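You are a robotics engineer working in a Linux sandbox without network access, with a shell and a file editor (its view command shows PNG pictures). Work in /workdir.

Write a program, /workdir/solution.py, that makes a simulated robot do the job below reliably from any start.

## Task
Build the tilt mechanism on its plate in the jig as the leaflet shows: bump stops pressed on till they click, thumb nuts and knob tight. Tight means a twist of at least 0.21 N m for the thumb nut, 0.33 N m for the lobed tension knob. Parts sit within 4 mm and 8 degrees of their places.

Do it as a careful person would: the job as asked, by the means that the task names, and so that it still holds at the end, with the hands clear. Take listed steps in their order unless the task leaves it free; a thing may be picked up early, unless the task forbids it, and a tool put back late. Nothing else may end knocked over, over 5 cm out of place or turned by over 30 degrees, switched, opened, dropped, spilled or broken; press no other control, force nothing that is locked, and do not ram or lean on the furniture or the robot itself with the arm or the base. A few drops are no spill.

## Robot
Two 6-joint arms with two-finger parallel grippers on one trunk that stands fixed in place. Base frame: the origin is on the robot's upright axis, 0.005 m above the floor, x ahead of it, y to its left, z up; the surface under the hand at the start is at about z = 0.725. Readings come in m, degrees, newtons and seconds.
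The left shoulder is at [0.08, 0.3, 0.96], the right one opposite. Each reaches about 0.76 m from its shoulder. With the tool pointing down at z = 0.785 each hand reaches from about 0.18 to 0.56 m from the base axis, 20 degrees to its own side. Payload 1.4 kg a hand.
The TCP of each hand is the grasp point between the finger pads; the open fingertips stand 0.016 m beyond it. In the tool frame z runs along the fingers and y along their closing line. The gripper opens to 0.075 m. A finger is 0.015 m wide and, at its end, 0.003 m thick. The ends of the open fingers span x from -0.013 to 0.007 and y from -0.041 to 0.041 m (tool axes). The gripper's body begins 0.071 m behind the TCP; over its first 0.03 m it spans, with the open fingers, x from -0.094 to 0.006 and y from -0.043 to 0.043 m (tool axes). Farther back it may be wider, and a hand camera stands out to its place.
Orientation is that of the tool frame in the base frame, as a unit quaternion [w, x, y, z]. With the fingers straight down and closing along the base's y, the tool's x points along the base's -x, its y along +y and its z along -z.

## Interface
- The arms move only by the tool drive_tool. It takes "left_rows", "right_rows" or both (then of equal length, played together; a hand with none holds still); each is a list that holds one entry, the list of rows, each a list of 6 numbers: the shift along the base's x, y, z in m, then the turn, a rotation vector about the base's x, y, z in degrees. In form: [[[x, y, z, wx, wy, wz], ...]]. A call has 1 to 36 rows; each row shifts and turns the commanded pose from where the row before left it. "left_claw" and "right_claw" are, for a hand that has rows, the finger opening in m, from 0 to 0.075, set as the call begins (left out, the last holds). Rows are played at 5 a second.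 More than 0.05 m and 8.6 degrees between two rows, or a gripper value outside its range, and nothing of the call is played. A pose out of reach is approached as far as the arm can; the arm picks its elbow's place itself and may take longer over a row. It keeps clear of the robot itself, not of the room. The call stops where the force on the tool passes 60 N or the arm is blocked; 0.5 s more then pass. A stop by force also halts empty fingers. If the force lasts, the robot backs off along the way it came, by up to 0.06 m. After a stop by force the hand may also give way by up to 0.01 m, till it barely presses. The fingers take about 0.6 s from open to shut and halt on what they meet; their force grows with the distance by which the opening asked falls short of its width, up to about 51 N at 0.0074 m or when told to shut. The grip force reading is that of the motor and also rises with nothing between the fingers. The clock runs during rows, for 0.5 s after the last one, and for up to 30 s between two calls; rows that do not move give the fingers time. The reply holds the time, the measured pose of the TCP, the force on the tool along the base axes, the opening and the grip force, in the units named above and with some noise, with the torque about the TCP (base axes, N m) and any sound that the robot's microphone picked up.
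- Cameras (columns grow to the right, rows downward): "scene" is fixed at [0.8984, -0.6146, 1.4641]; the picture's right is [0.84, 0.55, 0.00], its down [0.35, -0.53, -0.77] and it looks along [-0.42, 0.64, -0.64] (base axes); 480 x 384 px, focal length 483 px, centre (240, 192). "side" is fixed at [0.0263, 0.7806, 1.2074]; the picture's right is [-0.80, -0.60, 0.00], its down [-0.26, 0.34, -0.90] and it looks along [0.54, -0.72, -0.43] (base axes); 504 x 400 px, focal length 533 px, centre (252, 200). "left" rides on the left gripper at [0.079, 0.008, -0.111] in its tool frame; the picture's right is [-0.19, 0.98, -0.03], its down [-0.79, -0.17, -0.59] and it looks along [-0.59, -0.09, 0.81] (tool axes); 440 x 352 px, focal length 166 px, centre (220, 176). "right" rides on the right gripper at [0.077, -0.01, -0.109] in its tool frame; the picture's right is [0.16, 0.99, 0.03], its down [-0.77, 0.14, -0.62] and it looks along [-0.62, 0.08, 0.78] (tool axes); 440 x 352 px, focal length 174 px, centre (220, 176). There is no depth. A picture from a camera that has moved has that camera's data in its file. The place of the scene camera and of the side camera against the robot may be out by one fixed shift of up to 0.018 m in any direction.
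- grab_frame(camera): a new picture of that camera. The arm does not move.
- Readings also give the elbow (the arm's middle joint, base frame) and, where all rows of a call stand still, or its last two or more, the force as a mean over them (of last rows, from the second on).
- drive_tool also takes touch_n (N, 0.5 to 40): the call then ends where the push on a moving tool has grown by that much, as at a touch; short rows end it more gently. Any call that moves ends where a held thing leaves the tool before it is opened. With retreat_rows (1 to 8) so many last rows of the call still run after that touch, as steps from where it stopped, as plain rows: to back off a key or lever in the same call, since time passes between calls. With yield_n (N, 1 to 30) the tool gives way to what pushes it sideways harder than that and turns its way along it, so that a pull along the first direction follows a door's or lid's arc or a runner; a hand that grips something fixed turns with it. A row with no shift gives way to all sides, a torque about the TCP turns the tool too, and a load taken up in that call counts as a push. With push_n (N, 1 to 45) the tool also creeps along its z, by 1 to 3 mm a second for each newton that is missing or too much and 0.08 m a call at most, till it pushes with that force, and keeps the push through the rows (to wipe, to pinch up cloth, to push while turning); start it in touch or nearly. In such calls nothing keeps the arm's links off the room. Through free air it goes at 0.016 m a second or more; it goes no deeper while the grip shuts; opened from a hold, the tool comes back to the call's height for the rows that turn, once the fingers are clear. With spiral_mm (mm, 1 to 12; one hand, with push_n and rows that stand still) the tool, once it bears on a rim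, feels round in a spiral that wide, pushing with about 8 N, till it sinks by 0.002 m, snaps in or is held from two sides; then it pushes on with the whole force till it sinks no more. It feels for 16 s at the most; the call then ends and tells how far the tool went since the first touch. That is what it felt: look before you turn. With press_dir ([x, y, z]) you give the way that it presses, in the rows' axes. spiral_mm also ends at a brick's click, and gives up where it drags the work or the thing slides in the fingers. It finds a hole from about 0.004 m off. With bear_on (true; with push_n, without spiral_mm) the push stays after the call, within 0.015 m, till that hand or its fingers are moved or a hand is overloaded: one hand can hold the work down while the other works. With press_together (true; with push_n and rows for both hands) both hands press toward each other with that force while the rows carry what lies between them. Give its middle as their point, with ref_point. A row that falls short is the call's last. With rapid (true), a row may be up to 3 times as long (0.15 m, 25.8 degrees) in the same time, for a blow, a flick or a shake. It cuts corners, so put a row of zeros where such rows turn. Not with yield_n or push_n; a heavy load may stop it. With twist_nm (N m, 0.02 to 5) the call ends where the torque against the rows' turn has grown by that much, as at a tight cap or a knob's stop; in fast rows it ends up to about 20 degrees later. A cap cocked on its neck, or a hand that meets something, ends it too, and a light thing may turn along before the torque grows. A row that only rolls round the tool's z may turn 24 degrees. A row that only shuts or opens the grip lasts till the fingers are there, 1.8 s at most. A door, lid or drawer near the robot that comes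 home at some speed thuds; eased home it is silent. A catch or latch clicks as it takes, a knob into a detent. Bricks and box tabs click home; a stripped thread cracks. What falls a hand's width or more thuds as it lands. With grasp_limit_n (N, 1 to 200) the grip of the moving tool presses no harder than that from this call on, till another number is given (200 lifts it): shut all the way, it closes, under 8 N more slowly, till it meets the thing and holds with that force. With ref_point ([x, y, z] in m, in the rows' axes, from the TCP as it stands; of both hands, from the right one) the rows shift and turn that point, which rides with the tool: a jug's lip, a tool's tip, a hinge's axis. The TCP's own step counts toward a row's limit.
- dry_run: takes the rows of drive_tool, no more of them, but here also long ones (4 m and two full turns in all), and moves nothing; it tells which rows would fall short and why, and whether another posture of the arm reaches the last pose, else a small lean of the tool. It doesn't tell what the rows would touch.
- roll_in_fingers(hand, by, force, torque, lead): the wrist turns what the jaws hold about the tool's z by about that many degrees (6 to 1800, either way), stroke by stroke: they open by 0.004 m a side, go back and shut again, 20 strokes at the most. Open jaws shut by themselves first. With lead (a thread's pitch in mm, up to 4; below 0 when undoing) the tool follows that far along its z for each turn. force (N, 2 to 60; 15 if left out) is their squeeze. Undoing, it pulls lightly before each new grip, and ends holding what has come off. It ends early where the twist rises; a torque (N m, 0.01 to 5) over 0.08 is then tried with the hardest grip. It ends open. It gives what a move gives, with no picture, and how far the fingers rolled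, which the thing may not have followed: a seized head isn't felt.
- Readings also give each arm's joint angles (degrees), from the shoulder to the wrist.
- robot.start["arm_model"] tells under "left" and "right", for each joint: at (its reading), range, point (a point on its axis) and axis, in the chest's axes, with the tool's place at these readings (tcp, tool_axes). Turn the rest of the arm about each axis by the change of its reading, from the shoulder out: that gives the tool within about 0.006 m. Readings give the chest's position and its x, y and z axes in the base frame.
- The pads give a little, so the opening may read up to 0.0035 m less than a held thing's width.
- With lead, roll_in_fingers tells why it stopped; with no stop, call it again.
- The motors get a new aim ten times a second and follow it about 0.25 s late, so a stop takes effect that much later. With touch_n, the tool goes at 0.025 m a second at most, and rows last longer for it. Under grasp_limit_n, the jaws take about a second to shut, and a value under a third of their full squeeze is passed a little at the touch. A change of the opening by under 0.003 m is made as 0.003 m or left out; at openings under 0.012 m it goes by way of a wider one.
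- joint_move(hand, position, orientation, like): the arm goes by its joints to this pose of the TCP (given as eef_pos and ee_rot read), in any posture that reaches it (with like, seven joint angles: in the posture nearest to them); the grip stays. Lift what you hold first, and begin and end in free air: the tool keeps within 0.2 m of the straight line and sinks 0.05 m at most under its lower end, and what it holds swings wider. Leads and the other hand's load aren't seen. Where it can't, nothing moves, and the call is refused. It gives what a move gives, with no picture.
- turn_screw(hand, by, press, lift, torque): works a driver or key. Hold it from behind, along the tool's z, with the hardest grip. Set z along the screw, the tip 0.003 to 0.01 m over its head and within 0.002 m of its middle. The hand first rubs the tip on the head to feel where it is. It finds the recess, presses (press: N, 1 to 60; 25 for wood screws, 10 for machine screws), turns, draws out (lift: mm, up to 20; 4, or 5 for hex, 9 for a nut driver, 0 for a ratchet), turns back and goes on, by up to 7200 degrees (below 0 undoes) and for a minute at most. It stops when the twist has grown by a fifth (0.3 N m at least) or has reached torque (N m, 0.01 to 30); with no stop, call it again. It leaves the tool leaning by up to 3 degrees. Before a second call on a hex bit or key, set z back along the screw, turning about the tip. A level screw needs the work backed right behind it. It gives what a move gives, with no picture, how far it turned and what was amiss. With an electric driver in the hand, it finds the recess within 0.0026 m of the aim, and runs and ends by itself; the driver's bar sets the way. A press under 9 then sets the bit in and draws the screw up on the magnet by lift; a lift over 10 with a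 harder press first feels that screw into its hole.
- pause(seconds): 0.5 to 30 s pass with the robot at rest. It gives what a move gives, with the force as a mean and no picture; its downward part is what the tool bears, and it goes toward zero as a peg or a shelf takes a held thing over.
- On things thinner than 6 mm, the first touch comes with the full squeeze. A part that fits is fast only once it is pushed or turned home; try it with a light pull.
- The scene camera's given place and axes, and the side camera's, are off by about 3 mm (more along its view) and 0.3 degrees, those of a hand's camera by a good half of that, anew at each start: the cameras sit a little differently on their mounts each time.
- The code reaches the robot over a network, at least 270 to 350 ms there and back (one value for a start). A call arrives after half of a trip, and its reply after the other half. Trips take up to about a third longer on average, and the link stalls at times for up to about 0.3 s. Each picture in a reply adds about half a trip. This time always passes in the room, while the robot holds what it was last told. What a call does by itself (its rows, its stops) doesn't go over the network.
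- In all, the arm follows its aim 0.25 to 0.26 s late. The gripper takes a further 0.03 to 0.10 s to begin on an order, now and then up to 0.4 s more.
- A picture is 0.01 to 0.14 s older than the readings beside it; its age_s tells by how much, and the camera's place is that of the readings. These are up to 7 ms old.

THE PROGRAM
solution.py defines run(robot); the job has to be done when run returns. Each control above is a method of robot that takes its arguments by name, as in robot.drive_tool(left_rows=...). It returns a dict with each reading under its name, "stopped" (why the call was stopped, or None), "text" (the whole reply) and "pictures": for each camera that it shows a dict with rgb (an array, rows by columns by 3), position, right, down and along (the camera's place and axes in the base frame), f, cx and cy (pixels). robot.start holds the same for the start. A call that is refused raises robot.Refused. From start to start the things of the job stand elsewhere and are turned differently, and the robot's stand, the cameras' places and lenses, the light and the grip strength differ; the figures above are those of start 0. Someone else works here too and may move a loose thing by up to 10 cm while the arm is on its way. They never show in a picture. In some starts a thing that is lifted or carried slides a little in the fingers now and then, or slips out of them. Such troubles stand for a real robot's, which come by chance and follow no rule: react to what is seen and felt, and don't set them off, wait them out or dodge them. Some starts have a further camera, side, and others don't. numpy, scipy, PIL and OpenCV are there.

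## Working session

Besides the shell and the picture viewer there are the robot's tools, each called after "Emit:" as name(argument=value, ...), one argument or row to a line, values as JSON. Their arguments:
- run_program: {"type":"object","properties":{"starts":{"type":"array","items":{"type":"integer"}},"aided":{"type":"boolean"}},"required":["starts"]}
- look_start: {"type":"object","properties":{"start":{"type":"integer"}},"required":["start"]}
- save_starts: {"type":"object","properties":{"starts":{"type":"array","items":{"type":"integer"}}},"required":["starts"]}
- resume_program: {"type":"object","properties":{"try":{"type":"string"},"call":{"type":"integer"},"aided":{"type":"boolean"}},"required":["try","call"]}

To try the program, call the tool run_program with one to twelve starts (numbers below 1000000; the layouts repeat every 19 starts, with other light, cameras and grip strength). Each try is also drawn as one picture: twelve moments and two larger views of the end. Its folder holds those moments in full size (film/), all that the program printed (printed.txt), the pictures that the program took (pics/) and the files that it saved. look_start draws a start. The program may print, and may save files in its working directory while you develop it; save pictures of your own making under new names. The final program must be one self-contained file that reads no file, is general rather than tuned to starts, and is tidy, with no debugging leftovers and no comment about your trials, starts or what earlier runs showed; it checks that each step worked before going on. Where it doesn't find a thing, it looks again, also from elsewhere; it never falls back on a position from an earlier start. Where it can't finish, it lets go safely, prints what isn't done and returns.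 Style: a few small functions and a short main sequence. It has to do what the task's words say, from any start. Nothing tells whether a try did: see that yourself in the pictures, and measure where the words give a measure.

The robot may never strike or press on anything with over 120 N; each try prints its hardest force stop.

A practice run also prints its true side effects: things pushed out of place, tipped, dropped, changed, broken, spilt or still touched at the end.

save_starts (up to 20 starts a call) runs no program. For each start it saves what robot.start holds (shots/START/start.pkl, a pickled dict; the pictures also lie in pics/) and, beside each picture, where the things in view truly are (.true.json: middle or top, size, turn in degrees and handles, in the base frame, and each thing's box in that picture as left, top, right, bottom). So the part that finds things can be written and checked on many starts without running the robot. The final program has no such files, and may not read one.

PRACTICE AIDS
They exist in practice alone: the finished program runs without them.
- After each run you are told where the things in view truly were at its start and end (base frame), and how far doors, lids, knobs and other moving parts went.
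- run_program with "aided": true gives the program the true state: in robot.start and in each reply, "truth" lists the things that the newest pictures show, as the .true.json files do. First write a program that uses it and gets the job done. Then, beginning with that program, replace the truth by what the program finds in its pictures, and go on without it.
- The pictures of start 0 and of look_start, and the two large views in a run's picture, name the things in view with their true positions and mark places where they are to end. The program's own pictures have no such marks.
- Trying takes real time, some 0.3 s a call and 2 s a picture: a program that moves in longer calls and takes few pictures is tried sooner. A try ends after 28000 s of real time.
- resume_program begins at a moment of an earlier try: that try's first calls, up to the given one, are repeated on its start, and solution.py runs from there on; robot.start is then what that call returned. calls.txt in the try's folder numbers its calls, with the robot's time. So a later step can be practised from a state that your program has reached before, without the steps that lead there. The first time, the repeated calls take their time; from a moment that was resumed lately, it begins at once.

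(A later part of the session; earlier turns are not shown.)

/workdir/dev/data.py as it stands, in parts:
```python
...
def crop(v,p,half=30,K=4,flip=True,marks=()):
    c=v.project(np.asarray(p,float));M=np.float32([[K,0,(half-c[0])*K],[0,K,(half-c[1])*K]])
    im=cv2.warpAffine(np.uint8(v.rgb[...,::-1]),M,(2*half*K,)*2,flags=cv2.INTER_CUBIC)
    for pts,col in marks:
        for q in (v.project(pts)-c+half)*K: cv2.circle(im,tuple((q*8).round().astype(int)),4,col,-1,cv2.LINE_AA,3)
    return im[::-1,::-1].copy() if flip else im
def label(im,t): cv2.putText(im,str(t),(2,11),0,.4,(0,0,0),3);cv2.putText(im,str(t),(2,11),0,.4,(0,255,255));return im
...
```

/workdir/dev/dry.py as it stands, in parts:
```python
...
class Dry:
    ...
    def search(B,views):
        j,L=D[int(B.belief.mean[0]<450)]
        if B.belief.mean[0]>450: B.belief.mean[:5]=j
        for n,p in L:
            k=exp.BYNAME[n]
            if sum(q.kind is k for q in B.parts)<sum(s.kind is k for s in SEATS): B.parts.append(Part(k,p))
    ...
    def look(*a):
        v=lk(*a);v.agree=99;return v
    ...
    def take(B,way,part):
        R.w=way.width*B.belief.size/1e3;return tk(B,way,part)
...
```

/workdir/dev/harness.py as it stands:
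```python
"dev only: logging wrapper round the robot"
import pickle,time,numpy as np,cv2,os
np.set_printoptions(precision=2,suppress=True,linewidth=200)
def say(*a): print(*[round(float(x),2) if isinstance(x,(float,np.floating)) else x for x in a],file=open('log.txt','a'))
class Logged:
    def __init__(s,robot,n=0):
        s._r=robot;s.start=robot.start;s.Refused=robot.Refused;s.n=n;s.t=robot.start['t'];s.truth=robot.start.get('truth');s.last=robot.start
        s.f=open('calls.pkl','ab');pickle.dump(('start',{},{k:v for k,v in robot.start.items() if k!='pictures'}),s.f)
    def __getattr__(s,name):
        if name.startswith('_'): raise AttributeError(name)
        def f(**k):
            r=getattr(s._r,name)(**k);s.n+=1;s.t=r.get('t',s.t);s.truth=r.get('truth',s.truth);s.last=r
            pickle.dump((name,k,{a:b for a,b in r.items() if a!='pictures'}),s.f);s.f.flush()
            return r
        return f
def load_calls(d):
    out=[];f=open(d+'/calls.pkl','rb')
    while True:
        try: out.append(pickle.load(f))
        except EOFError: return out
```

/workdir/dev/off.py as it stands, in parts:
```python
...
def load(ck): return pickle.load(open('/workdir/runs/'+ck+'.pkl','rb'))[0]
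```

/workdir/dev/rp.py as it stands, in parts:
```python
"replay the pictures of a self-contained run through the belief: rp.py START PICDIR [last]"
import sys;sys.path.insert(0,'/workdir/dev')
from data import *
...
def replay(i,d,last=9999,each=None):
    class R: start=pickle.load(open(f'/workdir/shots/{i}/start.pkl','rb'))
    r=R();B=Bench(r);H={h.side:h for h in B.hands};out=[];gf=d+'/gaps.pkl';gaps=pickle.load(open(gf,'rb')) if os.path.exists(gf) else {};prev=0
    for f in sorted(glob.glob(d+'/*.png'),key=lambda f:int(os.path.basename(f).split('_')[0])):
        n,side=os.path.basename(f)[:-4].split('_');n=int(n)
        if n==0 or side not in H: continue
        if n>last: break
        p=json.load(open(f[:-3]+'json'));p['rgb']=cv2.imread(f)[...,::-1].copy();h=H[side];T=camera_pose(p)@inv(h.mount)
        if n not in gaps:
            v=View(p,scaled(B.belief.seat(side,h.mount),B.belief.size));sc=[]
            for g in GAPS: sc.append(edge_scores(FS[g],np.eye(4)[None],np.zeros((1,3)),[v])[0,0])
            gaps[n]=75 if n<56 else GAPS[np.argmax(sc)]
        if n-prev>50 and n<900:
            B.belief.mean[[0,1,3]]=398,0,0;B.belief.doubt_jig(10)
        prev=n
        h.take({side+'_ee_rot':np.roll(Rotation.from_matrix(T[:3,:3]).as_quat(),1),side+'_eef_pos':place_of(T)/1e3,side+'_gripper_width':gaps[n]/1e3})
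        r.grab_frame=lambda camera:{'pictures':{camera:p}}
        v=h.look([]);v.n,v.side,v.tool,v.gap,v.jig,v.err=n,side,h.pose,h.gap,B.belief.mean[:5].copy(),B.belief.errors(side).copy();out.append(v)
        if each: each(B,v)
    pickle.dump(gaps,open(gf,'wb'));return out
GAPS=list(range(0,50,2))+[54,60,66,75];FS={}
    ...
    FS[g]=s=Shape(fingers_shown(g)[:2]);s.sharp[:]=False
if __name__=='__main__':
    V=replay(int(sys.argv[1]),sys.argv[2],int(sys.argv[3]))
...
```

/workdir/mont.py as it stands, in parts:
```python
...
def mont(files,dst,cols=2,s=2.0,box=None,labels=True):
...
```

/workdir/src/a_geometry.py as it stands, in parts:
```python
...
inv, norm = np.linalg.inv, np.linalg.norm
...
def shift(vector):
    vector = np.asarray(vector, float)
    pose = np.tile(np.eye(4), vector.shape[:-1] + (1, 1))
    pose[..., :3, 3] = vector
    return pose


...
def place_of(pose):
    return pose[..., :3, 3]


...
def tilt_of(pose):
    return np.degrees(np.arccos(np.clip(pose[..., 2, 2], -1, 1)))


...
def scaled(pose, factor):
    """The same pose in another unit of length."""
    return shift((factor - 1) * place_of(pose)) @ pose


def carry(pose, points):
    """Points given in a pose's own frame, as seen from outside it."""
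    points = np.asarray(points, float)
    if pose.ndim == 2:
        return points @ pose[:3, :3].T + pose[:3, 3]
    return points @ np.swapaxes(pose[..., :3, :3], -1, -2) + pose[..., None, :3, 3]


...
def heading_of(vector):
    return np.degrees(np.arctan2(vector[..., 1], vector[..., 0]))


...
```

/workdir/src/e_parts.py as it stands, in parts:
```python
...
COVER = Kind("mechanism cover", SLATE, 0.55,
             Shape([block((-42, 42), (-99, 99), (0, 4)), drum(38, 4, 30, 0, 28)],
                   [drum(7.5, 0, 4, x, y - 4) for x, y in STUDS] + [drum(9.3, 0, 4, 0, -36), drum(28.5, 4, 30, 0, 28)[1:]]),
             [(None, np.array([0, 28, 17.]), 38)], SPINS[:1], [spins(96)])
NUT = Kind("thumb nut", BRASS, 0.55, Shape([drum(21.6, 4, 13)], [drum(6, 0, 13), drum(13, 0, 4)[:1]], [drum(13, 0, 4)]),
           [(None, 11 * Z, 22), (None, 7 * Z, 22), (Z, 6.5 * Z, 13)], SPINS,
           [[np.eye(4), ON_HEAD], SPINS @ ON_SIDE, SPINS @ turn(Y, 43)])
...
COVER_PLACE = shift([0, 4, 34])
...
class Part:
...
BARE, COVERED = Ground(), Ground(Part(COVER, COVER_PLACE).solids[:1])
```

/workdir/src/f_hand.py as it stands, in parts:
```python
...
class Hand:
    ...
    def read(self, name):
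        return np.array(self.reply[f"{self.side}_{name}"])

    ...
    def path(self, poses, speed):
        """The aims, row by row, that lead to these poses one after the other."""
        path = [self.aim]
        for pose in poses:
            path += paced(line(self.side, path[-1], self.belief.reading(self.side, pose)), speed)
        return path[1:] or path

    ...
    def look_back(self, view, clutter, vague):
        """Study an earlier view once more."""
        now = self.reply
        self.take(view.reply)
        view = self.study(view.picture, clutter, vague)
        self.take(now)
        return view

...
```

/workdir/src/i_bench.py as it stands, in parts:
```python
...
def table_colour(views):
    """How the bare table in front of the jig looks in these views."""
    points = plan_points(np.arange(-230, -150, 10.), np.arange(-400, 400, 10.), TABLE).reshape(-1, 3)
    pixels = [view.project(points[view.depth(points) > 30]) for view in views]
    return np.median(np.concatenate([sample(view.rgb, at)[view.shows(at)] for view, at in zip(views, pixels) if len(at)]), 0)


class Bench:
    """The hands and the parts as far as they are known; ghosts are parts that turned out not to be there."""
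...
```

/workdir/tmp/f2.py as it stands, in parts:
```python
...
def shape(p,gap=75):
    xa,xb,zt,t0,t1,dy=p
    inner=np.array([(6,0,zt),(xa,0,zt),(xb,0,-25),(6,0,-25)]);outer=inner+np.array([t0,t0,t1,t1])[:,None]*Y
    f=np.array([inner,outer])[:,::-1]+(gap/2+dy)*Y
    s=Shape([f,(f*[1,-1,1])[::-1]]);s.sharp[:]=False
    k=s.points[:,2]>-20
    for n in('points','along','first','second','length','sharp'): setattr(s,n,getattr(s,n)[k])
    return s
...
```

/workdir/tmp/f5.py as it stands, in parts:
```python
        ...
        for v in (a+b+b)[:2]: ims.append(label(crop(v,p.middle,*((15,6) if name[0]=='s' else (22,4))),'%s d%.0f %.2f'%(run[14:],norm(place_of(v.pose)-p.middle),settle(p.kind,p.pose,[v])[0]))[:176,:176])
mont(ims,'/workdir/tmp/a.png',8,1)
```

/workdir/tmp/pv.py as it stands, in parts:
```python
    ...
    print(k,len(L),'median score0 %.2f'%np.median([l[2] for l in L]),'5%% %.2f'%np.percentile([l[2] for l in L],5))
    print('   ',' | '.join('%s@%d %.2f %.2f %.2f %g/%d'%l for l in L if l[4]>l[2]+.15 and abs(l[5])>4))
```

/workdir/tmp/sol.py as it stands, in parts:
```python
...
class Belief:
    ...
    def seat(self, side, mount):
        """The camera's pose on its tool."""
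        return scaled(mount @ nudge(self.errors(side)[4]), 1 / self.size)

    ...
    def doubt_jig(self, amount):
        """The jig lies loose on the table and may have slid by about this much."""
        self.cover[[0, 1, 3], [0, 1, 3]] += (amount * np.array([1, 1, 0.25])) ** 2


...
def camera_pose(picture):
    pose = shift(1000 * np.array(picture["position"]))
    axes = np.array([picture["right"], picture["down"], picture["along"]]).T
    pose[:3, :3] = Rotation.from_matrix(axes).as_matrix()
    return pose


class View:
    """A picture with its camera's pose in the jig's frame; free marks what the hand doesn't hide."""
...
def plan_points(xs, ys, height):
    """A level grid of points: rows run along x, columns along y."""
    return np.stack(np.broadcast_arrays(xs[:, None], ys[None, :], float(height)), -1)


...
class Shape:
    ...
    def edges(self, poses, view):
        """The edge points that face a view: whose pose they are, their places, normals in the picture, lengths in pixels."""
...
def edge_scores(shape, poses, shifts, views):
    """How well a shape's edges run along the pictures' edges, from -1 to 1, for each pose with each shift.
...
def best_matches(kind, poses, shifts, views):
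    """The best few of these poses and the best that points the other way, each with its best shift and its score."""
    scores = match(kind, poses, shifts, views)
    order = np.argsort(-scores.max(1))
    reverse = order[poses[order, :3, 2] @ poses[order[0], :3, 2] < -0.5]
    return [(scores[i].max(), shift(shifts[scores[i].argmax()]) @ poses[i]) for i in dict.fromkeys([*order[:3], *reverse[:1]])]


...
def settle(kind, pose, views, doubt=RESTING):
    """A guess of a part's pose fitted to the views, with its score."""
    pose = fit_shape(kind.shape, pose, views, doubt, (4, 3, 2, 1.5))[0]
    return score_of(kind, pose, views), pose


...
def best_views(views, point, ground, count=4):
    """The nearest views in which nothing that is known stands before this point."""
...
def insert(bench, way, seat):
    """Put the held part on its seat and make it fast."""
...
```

```bash
cd /workdir; cat > tmp/r115.py <<'E'
import sys;sys.path.insert(0,'/workdir/dev')
from rp import *
d='/workdir/tmp/pics115/pics'
class R: start=pickle.load(open('/workdir/shots/115/start.pkl','rb'))
r=R();B=Bench(r);H={h.side:h for h in B.hands};out=[]
F=sorted(glob.glob(d+'/*.png'),key=lambda f:int(os.path.basename(f).split('_')[0]))
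for f in F:
    n,side=os.path.basename(f)[:-4].split('_');n=int(n)
    if n==0 or side not in H or n>1477: continue
    p=json.load(open(f[:-3]+'json'));p['rgb']=cv2.imread(f)[...,::-1].copy();h=H[side];T=camera_pose(p)@inv(h.mount)
    v=View(p,scaled(B.belief.seat(side,h.mount),B.belief.size))
    g=75 if n<66 else GAPS[np.argmax([edge_scores(FS[g],np.eye(4)[None],np.zeros((1,3)),[v])[0,0] for g in GAPS])]
    if n==294: B.belief.mean[[0,1,3]]=398,0,0;B.belief.doubt_jig(10)
    h.take({side+'_ee_rot':np.roll(Rotation.from_matrix(T[:3,:3]).as_quat(),1),side+'_eef_pos':place_of(T)/1e3,side+'_gripper_width':g/1e3})
    r.grab_frame=lambda camera:{'pictures':{camera:p}}
    cl=Part(COVER,COVER_PLACE).solids if n>735 else []
    v=h.look(cl,16*(n<=67));v.n,v.side,v.tool,v.gap=n,side,h.pose,h.gap;out.append(v)
    if n==67:
        for vague in(6,2,0):
            for k,o in enumerate(out):
                v=o.hand.look_back(o,[],vague);v.n,v.side,v.tool,v.gap=o.n,o.side,o.tool,o.gap;out[k]=v
        W={s:table_colour([v for v in out if v.side==s]) for s in H}
for v in out: v.hand=None;v.white=W[v.side];v.picture=None
pickle.dump(out,open('/workdir/tmp/r115.pkl','wb'))
print([(v.n,int(v.agree)) for v in out[::12]],B.belief.mean[:5])
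E
time python3 tmp/r115.py; cat > tmp/n1.py <<'E'
import sys;sys.path.insert(0,'/workdir/dev')
from data import *
from types import SimpleNamespace as NS
V={v.n:v for v in pickle.load(open('/workdir/tmp/r115.pkl','rb'))}
for v in V.values(): v.hand=NS(white=v.white)
def hit(v,px,z):
    d=v.pose[:3,:3]@np.r_[(np.array(px)-v.centre)/v.focal,1];o=place_of(v.pose);return o+d*(z-o[2])/d[2]
def classes(kind,mid,views,reach=9):
    p=Part(kind,shift(mid-kind.middle));R=p.rests;steps=np.linspace(-reach,reach,reach+1);S=plan_points(steps,steps,0).reshape(-1,3);out=[]
    t=tilt_of(R).round()
    for c in np.unique(t):
        g=best_matches(kind,R[t==c],S,views);f=max((settle(kind,q,views) for _,q in g),key=lambda a:a[0]);out.append((c,g[0][0],*f))
    return out
if __name__=='__main__':
    A=hit(V[898],(320-135/1.7,260-184/1.7),10);print(A);ims=[]
    for ns in ([898],[901],[1037],[1363],[1360]):
        vs=[V[n] for n in ns]
        for c,raw,s,pose in classes(NUT,A,vs):
            print(ns,c,'%.2f %.2f'%(raw,s),carry(pose,NUT.middle),round(tilt_of(pose)),round(heading_of(pose[:3,2])))
            ims.append(label(crop(vs[0],A,20,7,marks=[(NUT.shape.edges(pose[None],vs[0])[1],(255,255,0))]),'%d %d %.2f'%(ns[0],c,s)))
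        ims.append(crop(vs[0],A,20,7))
    mont(ims,'/workdir/tmp/a.png',5,1)
    for a,b in((304,360),(1039,1095),(1193,1244),(1248,1300)):
        vs=best_views([v for n,v in V.items() if a<=n<=b],A,BARE);print([v.n for v in vs],[(c,round(r,2),round(s,2),round(heading_of(p[:3,2]))) for c,r,s,p in classes(NUT,A,vs)])
E
python3 tmp/n1.py
```

```text
[(3, 151), (33, 157), (65, 78), (100, 218), (129, 168), (161, 59), (214, 32), (294, 59), (325, 155), (351, 194), (399, 35), (461, 73), (513, 160), (569, 76), (624, 98), (683, 163), (743, 84), (807, 110), (874, 97), (958, 178), (1046, 36), (1071, 168), (1095, 162), (1152, 174), (1203, 136), (1228, 125), (1252, 167), (1278, 35), (1303, 69), (1327, 161), (1352, 100), (1379, 141), (1404, 126), (1428, 81), (1454, 101)] [402.64   1.6  741.69   0.49   0.94]
[ -92.03 -242.7    10.  ]
[898] 0.0 0.51 0.52 [ -92.85 -244.57    6.44] 1 -68
[898] 43.0 0.52 0.53 [ -91.79 -242.84    9.21] 42 -128
[898] 90.0 0.57 0.61 [ -90.77 -243.91   10.68] 90 -157
[898] 180.0 0.52 0.54 [ -90.87 -243.47    6.42] 179 123
[901] 0.0 0.41 0.42 [ -93.31 -244.76    6.62] 1 -174
[901] 43.0 0.46 0.46 [ -91.23 -243.7     9.16] 42 -148
[901] 90.0 0.58 0.61 [ -90.82 -244.1    10.61] 90 -158
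[901] 180.0 0.37 0.35 [ -88.14 -242.5     6.44] 179 -149
[1037] 0.0 0.48 0.46 [ -92.85 -244.6     6.4 ] 1 -39
[1037] 43.0 0.45 0.50 [ -93.49 -244.96    9.09] 42 18
[1037] 90.0 0.56 0.62 [ -91.07 -243.77   10.75] 90 -156
[1037] 180.0 0.47 0.45 [ -91.03 -243.63    6.38] 179 -172
[1363] 0.0 0.34 0.34 [ -90.7  -239.84    6.38] 0 -20
[1363] 43.0 0.38 0.37 [ -89.28 -244.98    9.06] 44 104
[1363] 90.0 0.31 0.31 [ -90.41 -235.19   10.96] 89 108
[1363] 180.0 0.35 0.39 [ -93.66 -245.53    6.43] 179 114
[1360] 0.0 0.34 0.32 [ -89.87 -236.39    6.51] 0 -91
[1360] 43.0 0.47 0.45 [ -90.21 -235.44    9.1 ] 43 107
[1360] 90.0 0.42 0.42 [ -94.93 -237.64   10.77] 90 -119
[1360] 180.0 0.36 0.38 [ -93.7  -244.69    6.53] 179 29
[360, 357, 332, 355] [(np.float64(0.0), np.float64(0.55), np.float64(0.5), -166), (np.float64(43.0), np.float64(0.52), np.float64(0.52), 90), (np.float64(90.0), np.float64(0.45), np.float64(0.46), -157), (np.float64(180.0), np.float64(0.5), np.float64(0.52), 75)]
[1041, 1039, 1068, 1066] [(np.float64(0.0), np.float64(0.47), np.float64(0.45), 144), (np.float64(43.0), np.float64(0.53), np.float64(0.52), 70), (np.float64(90.0), np.float64(0.43), np.float64(0.39), 23), (np.float64(180.0), np.float64(0.44), np.float64(0.46), -19)]
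[1217, 1215, 1193, 1213] [(np.float64(0.0), np.float64(0.46), np.float64(0.47), 98), (np.float64(43.0), np.float64(0.47), np.float64(0.47), 104), (np.float64(90.0), np.float64(0.33), np.float64(0.29), -59), (np.float64(180.0), np.float64(0.42), np.float64(0.39), 73)]
[1300, 1276, 1298, 1296] [(np.float64(0.0), np.float64(0.49), np.float64(0.47), 79), (np.float64(43.0), np.float64(0.52), np.float64(0.51), 80), (np.float64(90.0), np.float64(0.36), np.float64(0.31), -103), (np.float64(180.0), np.float64(0.46), np.float64(0.46), -163)]
real	0m37.118s
user	0m35.629s
sys	0m1.233s
```

View /workdir/tmp/a.png

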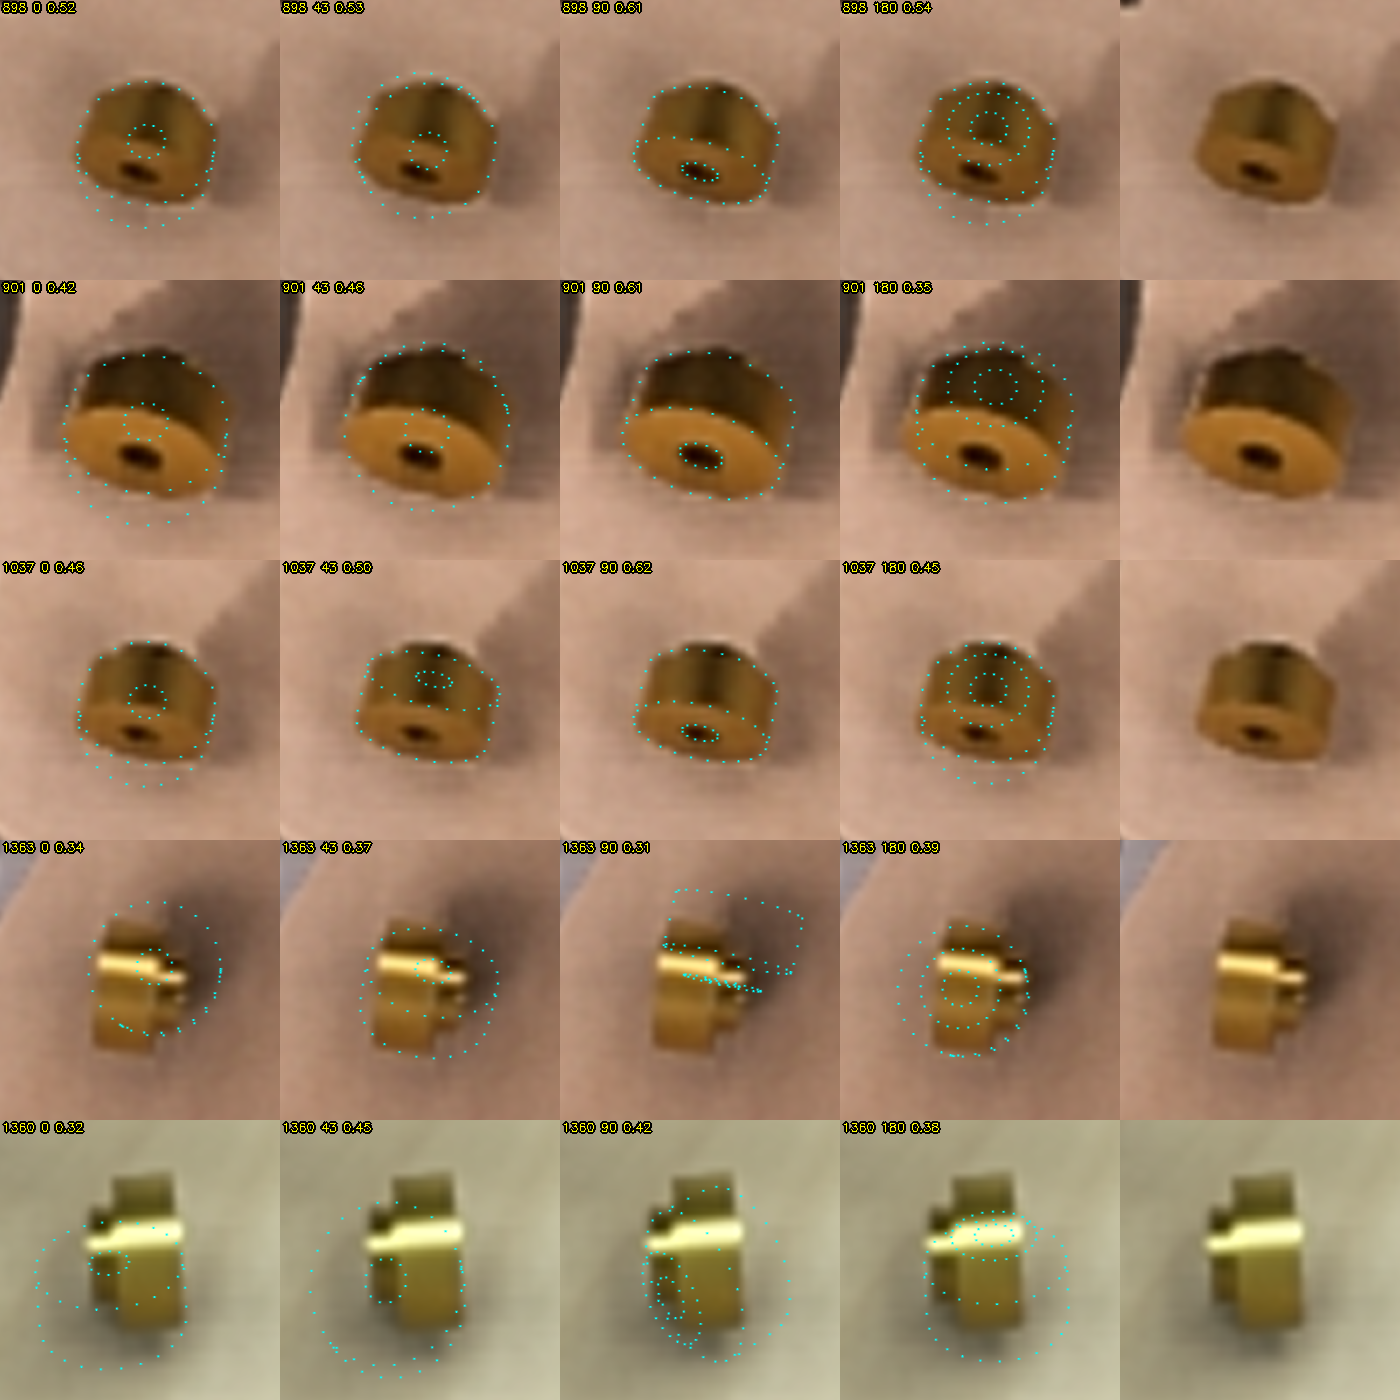

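```bash
cd /workdir && python3 - <<'E'
import json,glob
for f in glob.glob('shots/115/pics/*.true.json'):
    d=json.load(open(f));T=d if isinstance(d,list) else d.get('things',d)
    print(f,len(T))
    for t in T:
        if 'nut' in t['name']: print('  ',t)
E
for f in runs/01[569]_*/log.txt runs/02[0-7]_*/log.txt; do echo -n "$(dirname $f | cut -c6-) "; grep -m1 -i "survey" $f | grep -o "[a-z]*\[[^]]*\] t[0-9]*" | awk '{t=$NF; sub("t","",t); if (t+0>20) {split($1,a,"["); printf "%s:%s ",a[1],t}}'; echo -n "| "; done; grep -m3 -i -A3 "survey" runs/027_start39/log.txt | cut -c1-300
```

```text
shots/115/pics/000_side.true.json 16
   {'name': 'thumb nut', 'centre': [0.438, -0.177, 0.748], 'size': [0.021, 0.021, 0.012], 'yaw': 10.0, 'tilt': 0, 'foot_top_z': [0.742, 0.754], 'box': [213, 287, 227, 300]}
   {'name': 'thumb nut', 'centre': [0.46, -0.147, 0.748], 'size': [0.021, 0.021, 0.012], 'yaw': 126.0, 'tilt': 0, 'foot_top_z': [0.742, 0.754], 'box': [222, 275, 236, 288]}
   {'name': 'thumb nut', 'centre': [0.425, -0.318, 0.74], 'size': [0.021, 0.021, 0.012], 'yaw': 95.0, 'tilt': 90, 'foot_top_z': [0.726, 0.753], 'box': [231, 346, 245, 364]}
shots/115/pics/000_scene.true.json 16
   {'name': 'thumb nut', 'centre': [0.438, -0.177, 0.748], 'size': [0.021, 0.021, 0.012], 'yaw': 10.0, 'tilt': 0, 'foot_top_z': [0.742, 0.754], 'box': [303, 132, 310, 139]}
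   {'name': 'thumb nut', 'centre': [0.46, -0.147, 0.748], 'size': [0.021, 0.021, 0.012], 'yaw': 126.0, 'tilt': 0, 'foot_top_z': [0.742, 0.754], 'box': [292, 135, 299, 143]}
   {'name': 'thumb nut', 'centre': [0.425, -0.318, 0.74], 'size': [0.021, 0.021, 0.012], 'yaw': 95.0, 'tilt': 90, 'foot_top_z': [0.726, 0.753]}
shots/115/pics/000_right.true.json 16
   {'name': 'thumb nut', 'centre': [0.438, -0.177, 0.748], 'size': [0.021, 0.021, 0.012], 'yaw': 10.0, 'tilt': 0, 'foot_top_z': [0.742, 0.754], 'box': [315, 190, 324, 198]}
   {'name': 'thumb nut', 'centre': [0.46, -0.147, 0.748], 'size': [0.021, 0.021, 0.012], 'yaw': 126.0, 'tilt': 0, 'foot_top_z': [0.742, 0.754], 'box': [321, 198, 331, 206]}
   {'name': 'thumb nut', 'centre': [0.425, -0.318, 0.74], 'size': [0.021, 0.021, 0.012], 'yaw': 95.0, 'tilt': 90, 'foot_top_z': [0.726, 0.753], 'box': [265, 172, 274, 180]}
shots/115/pics/000_left.true.json 16
   {'name': 'thumb nut', 'centre': [0.438, -0.177, 0.748], 'size': [0.021, 0.021, 0.012], 'yaw': 10.0, 'tilt': 0, 'foot_top_z': [0.742, 0.754]}
   {'name': 'thumb nut', 'centre': [0.46, -0.147, 0.748], 'size': [0.021, 0.021, 0.012], 'yaw': 126.0, 'tilt': 0, 'foot_top_z': [0.742, 0.754]}
   {'name': 'thumb nut', 'centre': [0.425, -0.318, 0.74], 'size': [0.021, 0.021, 0.012], 'yaw': 95.0, 'tilt': 90, 'foot_top_z': [0.726, 0.753]}
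015_start1 | 015_start12 | 015_start13 | 015_start2 | 015_start33 | 015_start34 | 015_start35 | 015_start36 | 015_start5 | 015_start9 | 016_start19 | 016_start22 | 016_start23 | 016_start25 | 016_start26 | 016_start27 | 016_start29 | 016_start30 | 016_start32 | 016_start37 | 019_start20 | 019_start21 | 019_start23 | 019_start24 | 019_start28 | 019_start31 | 019_start32 | 019_start52 | 019_start53 | 019_start54 | 020_start19 | 020_start21 | 020_start23 | 020_start27 | 020_start29 | 020_start31 | 020_start32 | 020_start36 | 020_start50 | 020_start53 | 021_start19 | 021_start21 | 021_start23 | 021_start31 | 021_start32 | 021_start50 | 022_start19 | 022_start21 | 022_start27 | 022_start31 | 022_start32 | 022_start53 | 023_start19 | 023_start21 | 023_start31 | 023_start43 | 023_start47 | 023_start51 | 023_start52 | 023_start55 | 023_start64 | 023_start73 | 026_start105 | 026_start20 | 026_start22 | 026_start25 | 026_start30 | 027_start39 | 027_start41 | 027_start42 | 027_start44 | 027_start46 | 027_start48 | 027_start49 | 027_start56 | 027_start72 | 027_start74 |    0     0 > survey 
  54    87 jig [536.3   16.16 744.16   3.88   0.94]
  54    87   found rod[ 26.9 353.2  17.3] t2 h-1 s0.54
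  54    87   found pin[-40.3 296.3  19.4] t0 h-0 s0.77
--
  54    87 == checkpoint survey cpu 35 rss 320
  54    87 > draw_jig_near 
  54    87  > clear_lane 
  54    87   > move_part  nut[-145.8 -351.5   -5.8] t2 h3 s0.77
--
 194   403 > survey 
 249   492 jig [402.61   3.   742.81   0.76   0.94]
 249   492   found rod[ 26.4 353.3  17.1] t1 h-0 s1.09
 249   492   found pin[-39.7 296.   19. ] t1 h-0 s0.71
```

```bash
cd /workdir; python3 - <<'E'
import glob,re,collections,json
seen={}
for f in sorted(glob.glob('runs/01[3569]_*/log.txt')+glob.glob('runs/02[0-7]_*/log.txt')):
    s=int(re.search(r'start(\d+)',f)[1]);t=open(f).read().split('checkpoint survey')[0]
    seen[s]=(f[5:8],[(k,int(a)) for k,a in re.findall(r'found (\w+)\[.*?\] t(\d+)',t) if int(a)>20])
print(len(seen),{k:v for k,v in seen.items() if v[1]})
for d in sorted(glob.glob('shots/*')):
    o=set()
    for f in glob.glob(d+'/pics/*.true.json'):
        j=json.load(open(f));T=j if isinstance(j,list) else j.get('things',j)
        o|={(t['name'],t['tilt']) for t in T if t.get('tilt',0)>20}
    if o: print(d,o,end='; ')
print()
C=collections.Counter()
for f in sorted(glob.glob('runs/01[69]_*/printed.txt')+glob.glob('runs/02[3478]_*/printed.txt')):
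    for l in set(open(f).read().split('\n')):
        if 'anew' in l or 'Not done' in l: C[l[:70]]+=1
for k,v in C.most_common(): print(v,k)
E
```

```text
52 {0: ('013', [('stop', 89), ('stop', 89), ('spring', 90)]), 10: ('013', [('stop', 90), ('stop', 89)]), 18: ('013', [('stop', 89), ('stop', 88), ('bush', 91), ('sleeve', 89)]), 21: ('023', [('stop', 90), ('stop', 90), ('nut', 37)]), 25: ('026', [('stop', 91), ('stop', 89), ('nut', 179), ('spring', 90), ('knob', 177), ('spring', 87), ('spring', 89), ('sleeve', 90), ('spring', 90), ('sleeve', 89), ('spring', 88), ('sleeve', 90)]), 27: ('022', [('stop', 90), ('stop', 90)]), 3: ('013', [('stop', 89)]), 30: ('026', [('stop', 90), ('stop', 89), ('spring', 89)]), 4: ('013', [('stop', 90), ('stop', 89)]), 7: ('013', [('stop', 91), ('stop', 88), ('sleeve', 92)]), 1: ('015', [('stop', 90), ('stop', 89)]), 12: ('015', [('stop', 90), ('stop', 90), ('bush', 94)]), 13: ('015', [('stop', 90), ('stop', 88)]), 2: ('015', [('stop', 90), ('stop', 89)]), 33: ('015', [('stop', 90)]), 34: ('015', [('stop', 89), ('stop', 89)]), 35: ('015', [('stop', 89), ('stop', 91), ('bush', 91)]), 36: ('020', [('stop', 90), ('stop', 90)]), 5: ('015', [('knob', 89), ('stop', 90), ('stop', 89)]), 9: ('015', [('stop', 89), ('stop', 90)]), 19: ('023', [('stop', 89), ('stop', 89)]), 22: ('026', [('stop', 89), ('stop', 90), ('spring', 91), ('stop', 89), ('spring', 90), ('stop', 89), ('spring', 91), ('stop', 89), ('spring', 92), ('stop', 89), ('spring', 92), ('stop', 89), ('spring', 91), ('stop', 89), ('bush', 90)]), 23: ('021', [('stop', 89), ('stop', 90), ('nut', 46)]), 26: ('016', [('stop', 91), ('stop', 89)]), 29: ('020', [('stop', 89), ('stop', 90), ('bush', 90)]), 32: ('022', [('knob', 178), ('stop', 90), ('stop', 90)]), 37: ('016', [('stop', 88), ('stop',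 89), ('bush', 90)]), 20: ('026', [('stop', 91), ('stop', 89), ('stop', 89), ('sleeve', 90), ('spring', 88), ('stop', 89)]), 24: ('019', [('knob', 90), ('stop', 90), ('stop', 89)]), 28: ('019', [('stop', 90), ('stop', 90), ('sleeve', 88)]), 31: ('023', [('stop', 90), ('stop', 90)]), 52: ('023', [('stop', 180), ('stop', 90)]), 53: ('022', [('stop', 90), ('stop', 90)]), 54: ('019', [('stop', 89), ('stop', 90), ('bush', 91), ('sleeve', 89)]), 50: ('021', [('stop', 90), ('stop', 90), ('nut', 43), ('nut', 180)]), 43: ('023', [('knob', 90), ('stop', 90), ('stop', 89)]), 47: ('023', [('stop', 90), ('stop', 90), ('sleeve', 88)]), 51: ('023', [('knob', 90), ('stop', 90), ('stop', 89)]), 55: ('023', [('stop', 89), ('stop', 91)]), 64: ('023', [('stop', 90), ('stop', 88)]), 73: ('023', [('stop', 90), ('stop', 90), ('bush', 91), ('sleeve', 92)]), 105: ('026', [('stop', 90), ('stop', 91), ('bush', 91), ('sleeve', 90), ('stop', 89), ('stop', 88), ('bush', 89), ('bush', 90)]), 39: ('027', [('stop', 90), ('stop', 90)]), 41: ('027', [('stop', 90), ('spring', 89)]), 42: ('027', [('stop', 89), ('stop', 89)]), 44: ('027', [('stop', 90), ('stop', 89)]), 46: ('027', [('stop', 90), ('stop', 89)]), 48: ('027', [('stop', 89), ('stop', 89), ('bush', 91)]), 49: ('027', [('stop', 89), ('stop', 90)]), 56: ('027', [('stop', 89), ('stop', 88), ('bush', 90)]), 72: ('027', [('stop', 90), ('stop', 89)]), 74: ('027', [('stop', 89), ('stop', 89)])}
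shots/0 {('bump stop', 90)}; shots/1 {('bump stop', 90)}; shots/10 {('saddle bush', 35), ('bump stop', 90)}; shots/105 {('bump stop', 89), ('saddle bush', 90)}; shots/11 {('bump stop', 90)}; shots/115 {('bump stop', 90), ('thumb nut', 90)}; shots/12 {('bump stop', 90)}; shots/13 {('bump stop', 89), ('spacer sleeve', 90), ('bump stop', 88)}; shots/14 {('bump stop', 180), ('bump stop', 90)}; shots/15 {('bump stop', 90)}; shots/16 {('spacer sleeve', 90), ('bump stop', 90), ('saddle bush', 90)}; shots/17 {('bump stop', 90)}; shots/18 {('bump stop', 89), ('saddle bush', 90)}; shots/2 {('bump stop', 90)}; shots/21 {('bump stop', 90)}; shots/24 {('bump stop', 90)}; shots/27 {('bump stop', 89), ('bump stop', 90)}; shots/28 {('spacer sleeve', 90), ('bump stop', 90)}; shots/3 {('bump stop', 90)}; shots/32 {('spacer sleeve', 90), ('bump stop', 90)}; shots/4 {('bump stop', 90), ('thumb nut', 34)}; shots/40 {('bump stop', 90)}; shots/43 {('bump stop', 90)}; shots/46 {('bump stop', 89), ('bump stop', 90)}; shots/47 {('spacer sleeve', 90), ('bump stop', 90)}; shots/5 {('bump stop', 90)}; shots/51 {('spacer sleeve', 90), ('bump stop', 90)}; shots/59 {('bump stop', 90)}; shots/6 {('bump stop', 90)}; shots/62 {('bump stop', 90)}; shots/65 {('bump stop', 90), ('bump stop', 110)}; shots/66 {('spacer sleeve', 90), ('bump stop', 90)}; shots/7 {('bump stop', 90), ('bump stop', 138)}; shots/70 {('spacer sleeve', 90), ('bump stop', 90)}; shots/78 {('bump stop', 90)}; shots/8 {('bump stop', 90)}; shots/81 {('bump stop', 90), ('thumb nut', 46)}; shots/84 {('bump stop', 89), ('bump stop', 90)}; shots/85 {('spacer sleeve', 90), ('bump stop', 90)}; shots/89 {('bump stop', 89), ('spacer sleeve', 90), ('bump stop', 88)}; shots/9 {('spacer sleeve', 90), ('bump stop', 90)}; 
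5 Trying anew: the bump stop lies otherwise than thought.
4 Trying anew: the bump stop is not where it was.
3 Trying anew: the thumb nut is not where it was.
2 Trying anew: the tension knob lies otherwise than thought.
2 Trying anew: the saddle bush lies otherwise than thought.
2 Trying anew: the saddle bush does not go on.
2 Trying anew: the bump stop is not between the fingers.
2 Trying anew: the thumb nut lies otherwise than thought.
1 Trying anew: the spacer sleeve is not where it was.
1 Trying anew: the spacer sleeve lies otherwise than thought.
1 Trying anew: the bump stop does not go on.
1 Trying anew: the left hand did not get through.
1 Trying anew: the pivot pin is not where it was.
1 Trying anew: the pivot pin is not between the fingers.
1 Trying anew: the pivot pin does not go on.
1 Trying anew: the pivot pin lies otherwise than thought.
1 Trying anew: the small spring lies otherwise than thought.
1 Trying anew: the thumb nut does not go on.
1 Trying anew: the thumb nut is not between the fingers.
1 Not done: a thumb nut could not be fitted.
```

```bash
cd /workdir && cat dev/exp.py | head -90; grep -n -m2 -A12 "> move_part  nut" runs/027_start39/log.txt | cut -c1-150; cat dev/fe.py
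```

```text
"dev only: tracing, checkpoints"
import os;os.environ['OMP_NUM_THREADS']=os.environ['OPENBLAS_NUM_THREADS']='1'
import sys,glob,time,copyreg,functools,traceback,resource;sys.path[:0]=['/workdir/src','/workdir/dev']
import importlib
MODS=[importlib.import_module(os.path.basename(f)[:-3]) for f in sorted(glob.glob('/workdir/src/*.py'))]
globals().update({k:v for k,v in vars(MODS[-1]).items() if not k.startswith('__')})
from harness import *
cv2.setNumThreads(1)
BYNAME={k.name:k for k in vars(MODS[-1]).values() if isinstance(k,Kind)}
def kind_named(n): return BYNAME[n]
copyreg.pickle(Kind,lambda k:(kind_named,(k.name,)))
G=dict(robot=None,bench=None,depth=0,stack=[])
def short(x):
    if isinstance(x,Part): return '%s%s t%.0f h%.0f s%.2f'%(x.kind.name.split()[-1],x.middle.round(1),tilt_of(x.pose),heading_of(x.pose[:3,2 if 20<tilt_of(x.pose)<160 else 0]),x.score)
    if isinstance(x,Way): return 'Way(none)' if not x.hand else 'Way(%s c%.1f w%.0f at%s lean%.0f hd%.0f%s)'%(x.hand.side,x.cost,x.width or 0,place_of(x.grasp).round(),lean_of(x.grasp)*-np.sign(x.grasp[2,0]+1e-9),heading_of(x.grasp[:3,1])-90,'' if x.goal is None else ' ->%s t%.0f'%(place_of(x.goal).round(),tilt_of(x.goal)))
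    if isinstance(x,Seat): return 'Seat(%s %s)'%(x.kind.name,place_of(x.pose))
    if isinstance(x,Kind): return x.name
    if isinstance(x,Hand): return x.side
    if isinstance(x,np.ndarray): return '%s t%.1f'%(place_of(x).round(1),tilt_of(x)) if x.shape==(4,4) else str(x.round(2)) if x.size<8 else ''
    if isinstance(x,(float,np.floating)): return '%.2f'%x
    if isinstance(x,(tuple,list)): return '('+' '.join(map(short,x))+')' if len(x)<5 else ''
    return '' if isinstance(x,(Bench,View,Ground,Search)) else str(x)
def log(*a): say('%4d %5.0f '%(G['robot'].n,G['robot'].t)+' '*G['depth']+' '.join(map(short,a)))
def wrap(f,name,entry=True):
    @functools.wraps(f)
    def g(*a,**k):
        if entry: log('>',name,*a)
        G['depth']+=1;G['stack'].append(name)
        try: r=f(*a,**k)
        except Failed as e: log('! FAILED',name,e);raise
        finally: G['depth']-=1;G['stack'].pop()
        if r is not None and not isinstance(r,View): log('<',name,r)
        return r
    return g
def patch(name,g):
    for m in MODS:
        if name in vars(m): setattr(m,name,g)
    globals()[name]=g
for n,f in list(vars(MODS[-1]).items()):
    if callable(f) and getattr(f,'__module__','')[:2] in('j_','k_','l_') and not isinstance(f,type) and type(f).__name__=='function' and n not in('centred','in_lane','offset_from','run','pecks','is_down','arc_path','neighbours','feel_hold','find_under','press_till_click'): patch(n,wrap(f,n))
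for n in('plan','locate','feel_hold','find_under'): patch(n,wrap(globals()[n],n,False))
Bench.confirms=wrap(Bench.confirms,'confirms')
_feel=feel_hold
def feel_hold(B,h,*a,**k):
    b=h.hold;_feel(B,h,*a,**k);log('hold moved',step_between(b,h.hold).round(1))
patch('feel_hold',feel_hold)
_fit=fit
def fit(B,seat):
    _fit(B,seat);s,p=settle(seat.kind,seat.pose,[G['view']],LEANING);log('FITTED',seat,'seen',s,step_between(seat.pose,p).round(1))
    checkpoint(B,'s%d'%[x is seat for x in SEATS].index(True))
patch('fit',fit)
_look=Hand.study
def look(h,picture,clutter,vague):
    n=picture.setdefault('n',h.robot.n);v=G['view']=_look(h,picture,clutter,vague);B=G['bench']
    if vague: return v
    pickle.dump(dict(n=n,side=h.side,pose=v.pose,tool=h.pose,gap=h.gap,agree=v.agree,jig=h.belief.mean[:5].copy(),tag='/'.join(G['stack']),miss=v.miss,t=h.robot.t,
                     truth=h.robot.last.get('truth'),pic=dict(f=v.focal,cx=v.centre[0]+.5,cy=v.centre[1]+.5,rgb=cv2.imencode('.png',v.pixels)[1]),part=h.part and h.part.kind.name,hold=h.hold,parts=[(p.kind.name,p.pose,p.fitted) for p in B.parts] if B else []),open('views.pkl','ab'))
    if 'survey' not in G['stack']: log('look',v.agree,v.miss)
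    return v
Hand.study=look
_follow=Hand.follow
def follow(h,path,lead=0,gap=None,**k):
    goal=h.belief.tool(h.side,path[-1]);who=sys._getframe(1)
    name=who.f_code.co_name+('%g/%g'%(who.f_locals['force'],who.f_locals['radius']) if who.f_code.co_name=='press' else '')
    try: return _follow(h,path,lead,gap,**k)
    finally:
        if 'survey' not in G['stack'] or h.reply['stopped']:
            log(h.side[0],name,'%dr'%len(path),place_of(h.pose).round(1),'err',step_between(goal,h.pose).round(1),'F',h.read('force').round(),'gap %.1f'%h.gap,*(['D',h.droop.round(1)] if name=='glide' else []),
                *(['Tz %.2f'%h.read('ft_torque')[2]] if {'tighten','start_thread'}&set(G['stack']) else []),
                *(['part',h.pose@h.hold] if h.part else []),k or '',(h.reply['stopped'] or '')[:150],*[l for l in h.reply['text'].split('\n') if not l.startswith(('left','right','stops so','t:','chest','truth','stopped'))])
Hand.follow=follow
_survey=wrap(Bench.survey,'survey')
def survey(B,*a):
    _survey(B,*a);log('jig',B.belief.mean[:5])
    for p in B.parts:
        if not p.fitted: log('  found',p)
Bench.survey=survey
def which(): return int(os.getcwd().split('start')[-1])
def checkpoint(B,tag,**more):
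    r=G['robot']
    for h in B.hands: h.robot=B.robot=None;h.outlines={}
    pickle.dump((B,r.n,more),open('ck_%s.pkl'%tag,'wb'))
    for h in B.hands: h.robot=B.robot=r
    log('== checkpoint',tag,'cpu %.0f rss %d'%(time.process_time(),resource.getrusage(resource.RUSAGE_SELF).ru_maxrss/1000))
def begin(robot,ck=None):
    n=0
    if ck: B,n,more=pickle.load(open('/workdir/runs/'+ck+'.pkl','rb'))
    G['robot']=r=Logged(robot,n)
    if ck:
        for h in B.hands: h.robot=B.robot=r
25:  54    87   > move_part  nut[-145.8 -351.5   -5.8] t2 h3 s0.77
26-  54    87    < plan (Way(right c0.4 w22 at[-146. -352.    7.] lean-0 hd-12 ->[ -80. -260.    0.] t2) False)
27-  54    87    > take  Way(right c0.4 w22 at[-146. -352.    7.] lean-0 hd-12 ->[ -80. -260.    0.] t2) nut[-145.8 -351.5   -5.8] t2 h3 s0.77
28-  55   121     r glide 12r [-146.1 -352.7   46.4] err [-0.3 -1.1 -0.3 -0.1  0.1  0. ] F [ 0.  0. -0.] gap 45.8 D [0. 0. 0. 0. 0. 0.]  
29-  56   121      look 82 [-0.22  0.16 -0.29  0.01  0.12  0.  ]
30-  56   121      < locate (0.77 [-145.9 -351.4  -12.3] t1.4)
31-  57   124     r glide 7r [-144.6 -351.7   30.6] err [ 1.1 -0.  -0.1  0.1 -0.3  0. ] F [ 1. -0.  0.] gap 45.8 D [ 0.  -0.1  0.1 -0.  -0.   0.1]  
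32-  58   127     r land 8r [-147.2 -351.3   12.1] err [-1.4  0.5 -0.7 -0.   0.5 -0.2] F [-2. -0.  0.] gap 45.8  
33-  59   127     look 56 [ 0.1  -1.37 -0.19 -0.01  0.07 -0.02]
34-  60   130     r glide 7r [-146.2 -351.1    6.4] err [-0.2  0.7 -0.3  0.2 -0.1 -0. ] F [ 5. -0. -2.] gap 45.8 D [ 0.  -0.1  0.1  0.1  0.   0.2]  
35-  61   131     r go 5r [-146.8 -350.9    6.7] err [-1.   0.8 -0.1  0.1  0.2 -0. ] F [-1.  1. -0.] gap 20.4  
36-  62   131      look 55 [-0.33  0.34  0.    0.01  0.02  0.04]
37-  62   131     hold moved [-0.4 -0.  -0.1 -0.   0.1  0. ]
--
53:  72   150   > move_part  nut[-135.1 -290.1   -5.3] t0 h2 s0.70
54-  72   150    < plan (Way(right c1.1 w22 at[-136. -290.    8.] lean8 hd0 ->[ -95. -350.    0.] t0) False)
55-  72   150    > take  Way(right c1.1 w22 at[-136. -290.    8.] lean8 hd0 ->[ -95. -350.    0.] t0) nut[-135.1 -290.1   -5.3] t0 h2 s0.70
56-  73   155     r glide 12r [-137.9 -290.3   46.9] err [-1.8 -0.2 -0.9  0.1  0.1 -0. ] F [-2.  0. -0.] gap 46.0 D [ 0.  -0.2  0.2 -0.1  0.  -0. ]  
57-  74   155      look 150 [-0.65  0.22 -0.01 -0.02  0.15  0.15]
58-  74   155      < locate (0.70 [-135.2 -290.3  -11.8] t0.2)
59-  75   158     r glide 7r [-135.5 -289.5   32.6] err [ 0.7  0.8  0.7 -0.  -0.1 -0. ] F [ 2. -0. -1.] gap 46.0 D [ 0.  -0.1 -0.1  0.   0.1  0.1]  
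60-  76   160     r land 8r [-136.7 -291.4   14.5] err [-0.5 -1.1  0.7  0.   0.2 -0.1] F [-1. -1.  1.] gap 46.0  
61-  77   160     look 123 [-0.21 -0.31  0.31 -0.06  0.07 -0.09]
62-  78   163     r glide 7r [-134.9 -291.1    9.3] err [ 1.6 -0.7  1.5 -0.2 -0.2 -0.2] F [ 0. -0. -0.] gap 46.0 D [-0.  -0.1 -0.   0.   0.1  0. ]  
63-  79   166     r glide 7r [-135.5 -289.8    8.8] err [ 1.   0.5  0.9  0.2  0.1 -0.1] F [-1.  0. -1.] gap 46.0 D [-0.  -0.1  0.1 -0.  -0.  -0.1]  
64-  80   168     r glide 7r [-137.2 -289.7    7.8] err [-0.7  0.7 -0.1 -0.1  0.   0.1] F [ 0. -0.  0.] gap 46.0 D [-0.  -0.1  0.2 -0.2  0.  -0.1]  
65-  81   170     r go 5r [-135.8 -290.4    8.5] err [ 0.6 -0.1  0.7 -0.2 -0.1 -0. ] F [-1.  1.  0.] gap 20.0  
"finder evaluation on saved surveys: fe.py RUNGLOB"
import sys;sys.path.insert(0,'/workdir/dev')
from data import *
import h_find,i_bench,time
from multiprocessing import Pool
def surveys(run):
    V=load_views(run,lambda d:d['tag'].endswith('survey'));S=[]
    for v in V:
        if not S or v.n-S[-1][-1].n>6 or len(S[-1])>=2*len(i_bench.STATIONS): S.append([])
        S[-1].append(v)
    balance(S[0])
    for v in V: v.hand=[w for w in S[0] if w.side==v.side][0].hand
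    return S
def bench_for(V,first):
    B=object.__new__(i_bench.Bench);B.belief=Belief();B.parts=[];B.ghosts=[];B.belief.mean[:5]=first[-1].jig;B.home=B.belief.to_base(np.eye(4));B.belief.mean[:5]=V[-1].jig
    for n,p,f in getattr(V[-1],'parts',[]):
        if f: q=Part(BYNAME[n],p);q.fitted=True;B.parts.append(q)
    return B
def one(run):
    S=surveys(run);out=[]
    for V in S[:int(os.environ.get('N',2))]:
        B=bench_for(V,S[0]);T=true_parts(V) if V[0].truth else None;weak=[]
        def confirms(p): weak.append(p);return False
        B.confirms=confirms;t=time.process_time();B.search(V);o=[]
        for k in KINDS:
            got=[p for p in B.parts if p.kind is k and not p.fitted];tr=[x for x in T or [] if x['name']==k.name]
            ok=lambda p:'' if not T else '+' if any(norm(p.middle-x['mid'])<(14 if k in(LEVER,COVER) else 9) for x in tr) else '-' if len(tr)==COUNT[k] else '?'
            w=['%d%s%st%d'%(100*p.score,ok(p),str(p.middle[:2].round().astype(int).tolist()).replace(' ',''),tilt_of(p.pose)) for p in weak if p.kind is k]
            if B.missing(k) or '-' in map(ok,got) or os.environ.get('ALL'): o.append(k.name.split()[-1]+':'+','.join('%d%s'%(100*p.score,ok(p).strip('+')) for p in got)+('|%d:'%B.missing(k)+' '.join(w))*(B.missing(k)>0))
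            o+=['MISS %s%s t%d'%(k.name,x['mid'].round(),x['tilt']) for x in tr if not any(norm(p.middle-x['mid'])<(14 if k in(LEVER,COVER) else 9) for p in B.parts+weak if p.kind is k)]
        out.append('%s@%d %ds '%(run[5:],V[-1].n,time.process_time()-t)+'; '.join(o))
        pickle.dump([[(p.kind.name,p.pose,p.score) for p in L] for L in(B.parts,weak)],open(run+'/fe_%d.pkl'%V[-1].n,'wb'))
    return out
if __name__=='__main__':
    for out in Pool(2).imap(one,sorted(r for g in sys.argv[1:] for r in glob.glob('runs/'+g))): print('\n'.join(out))
```

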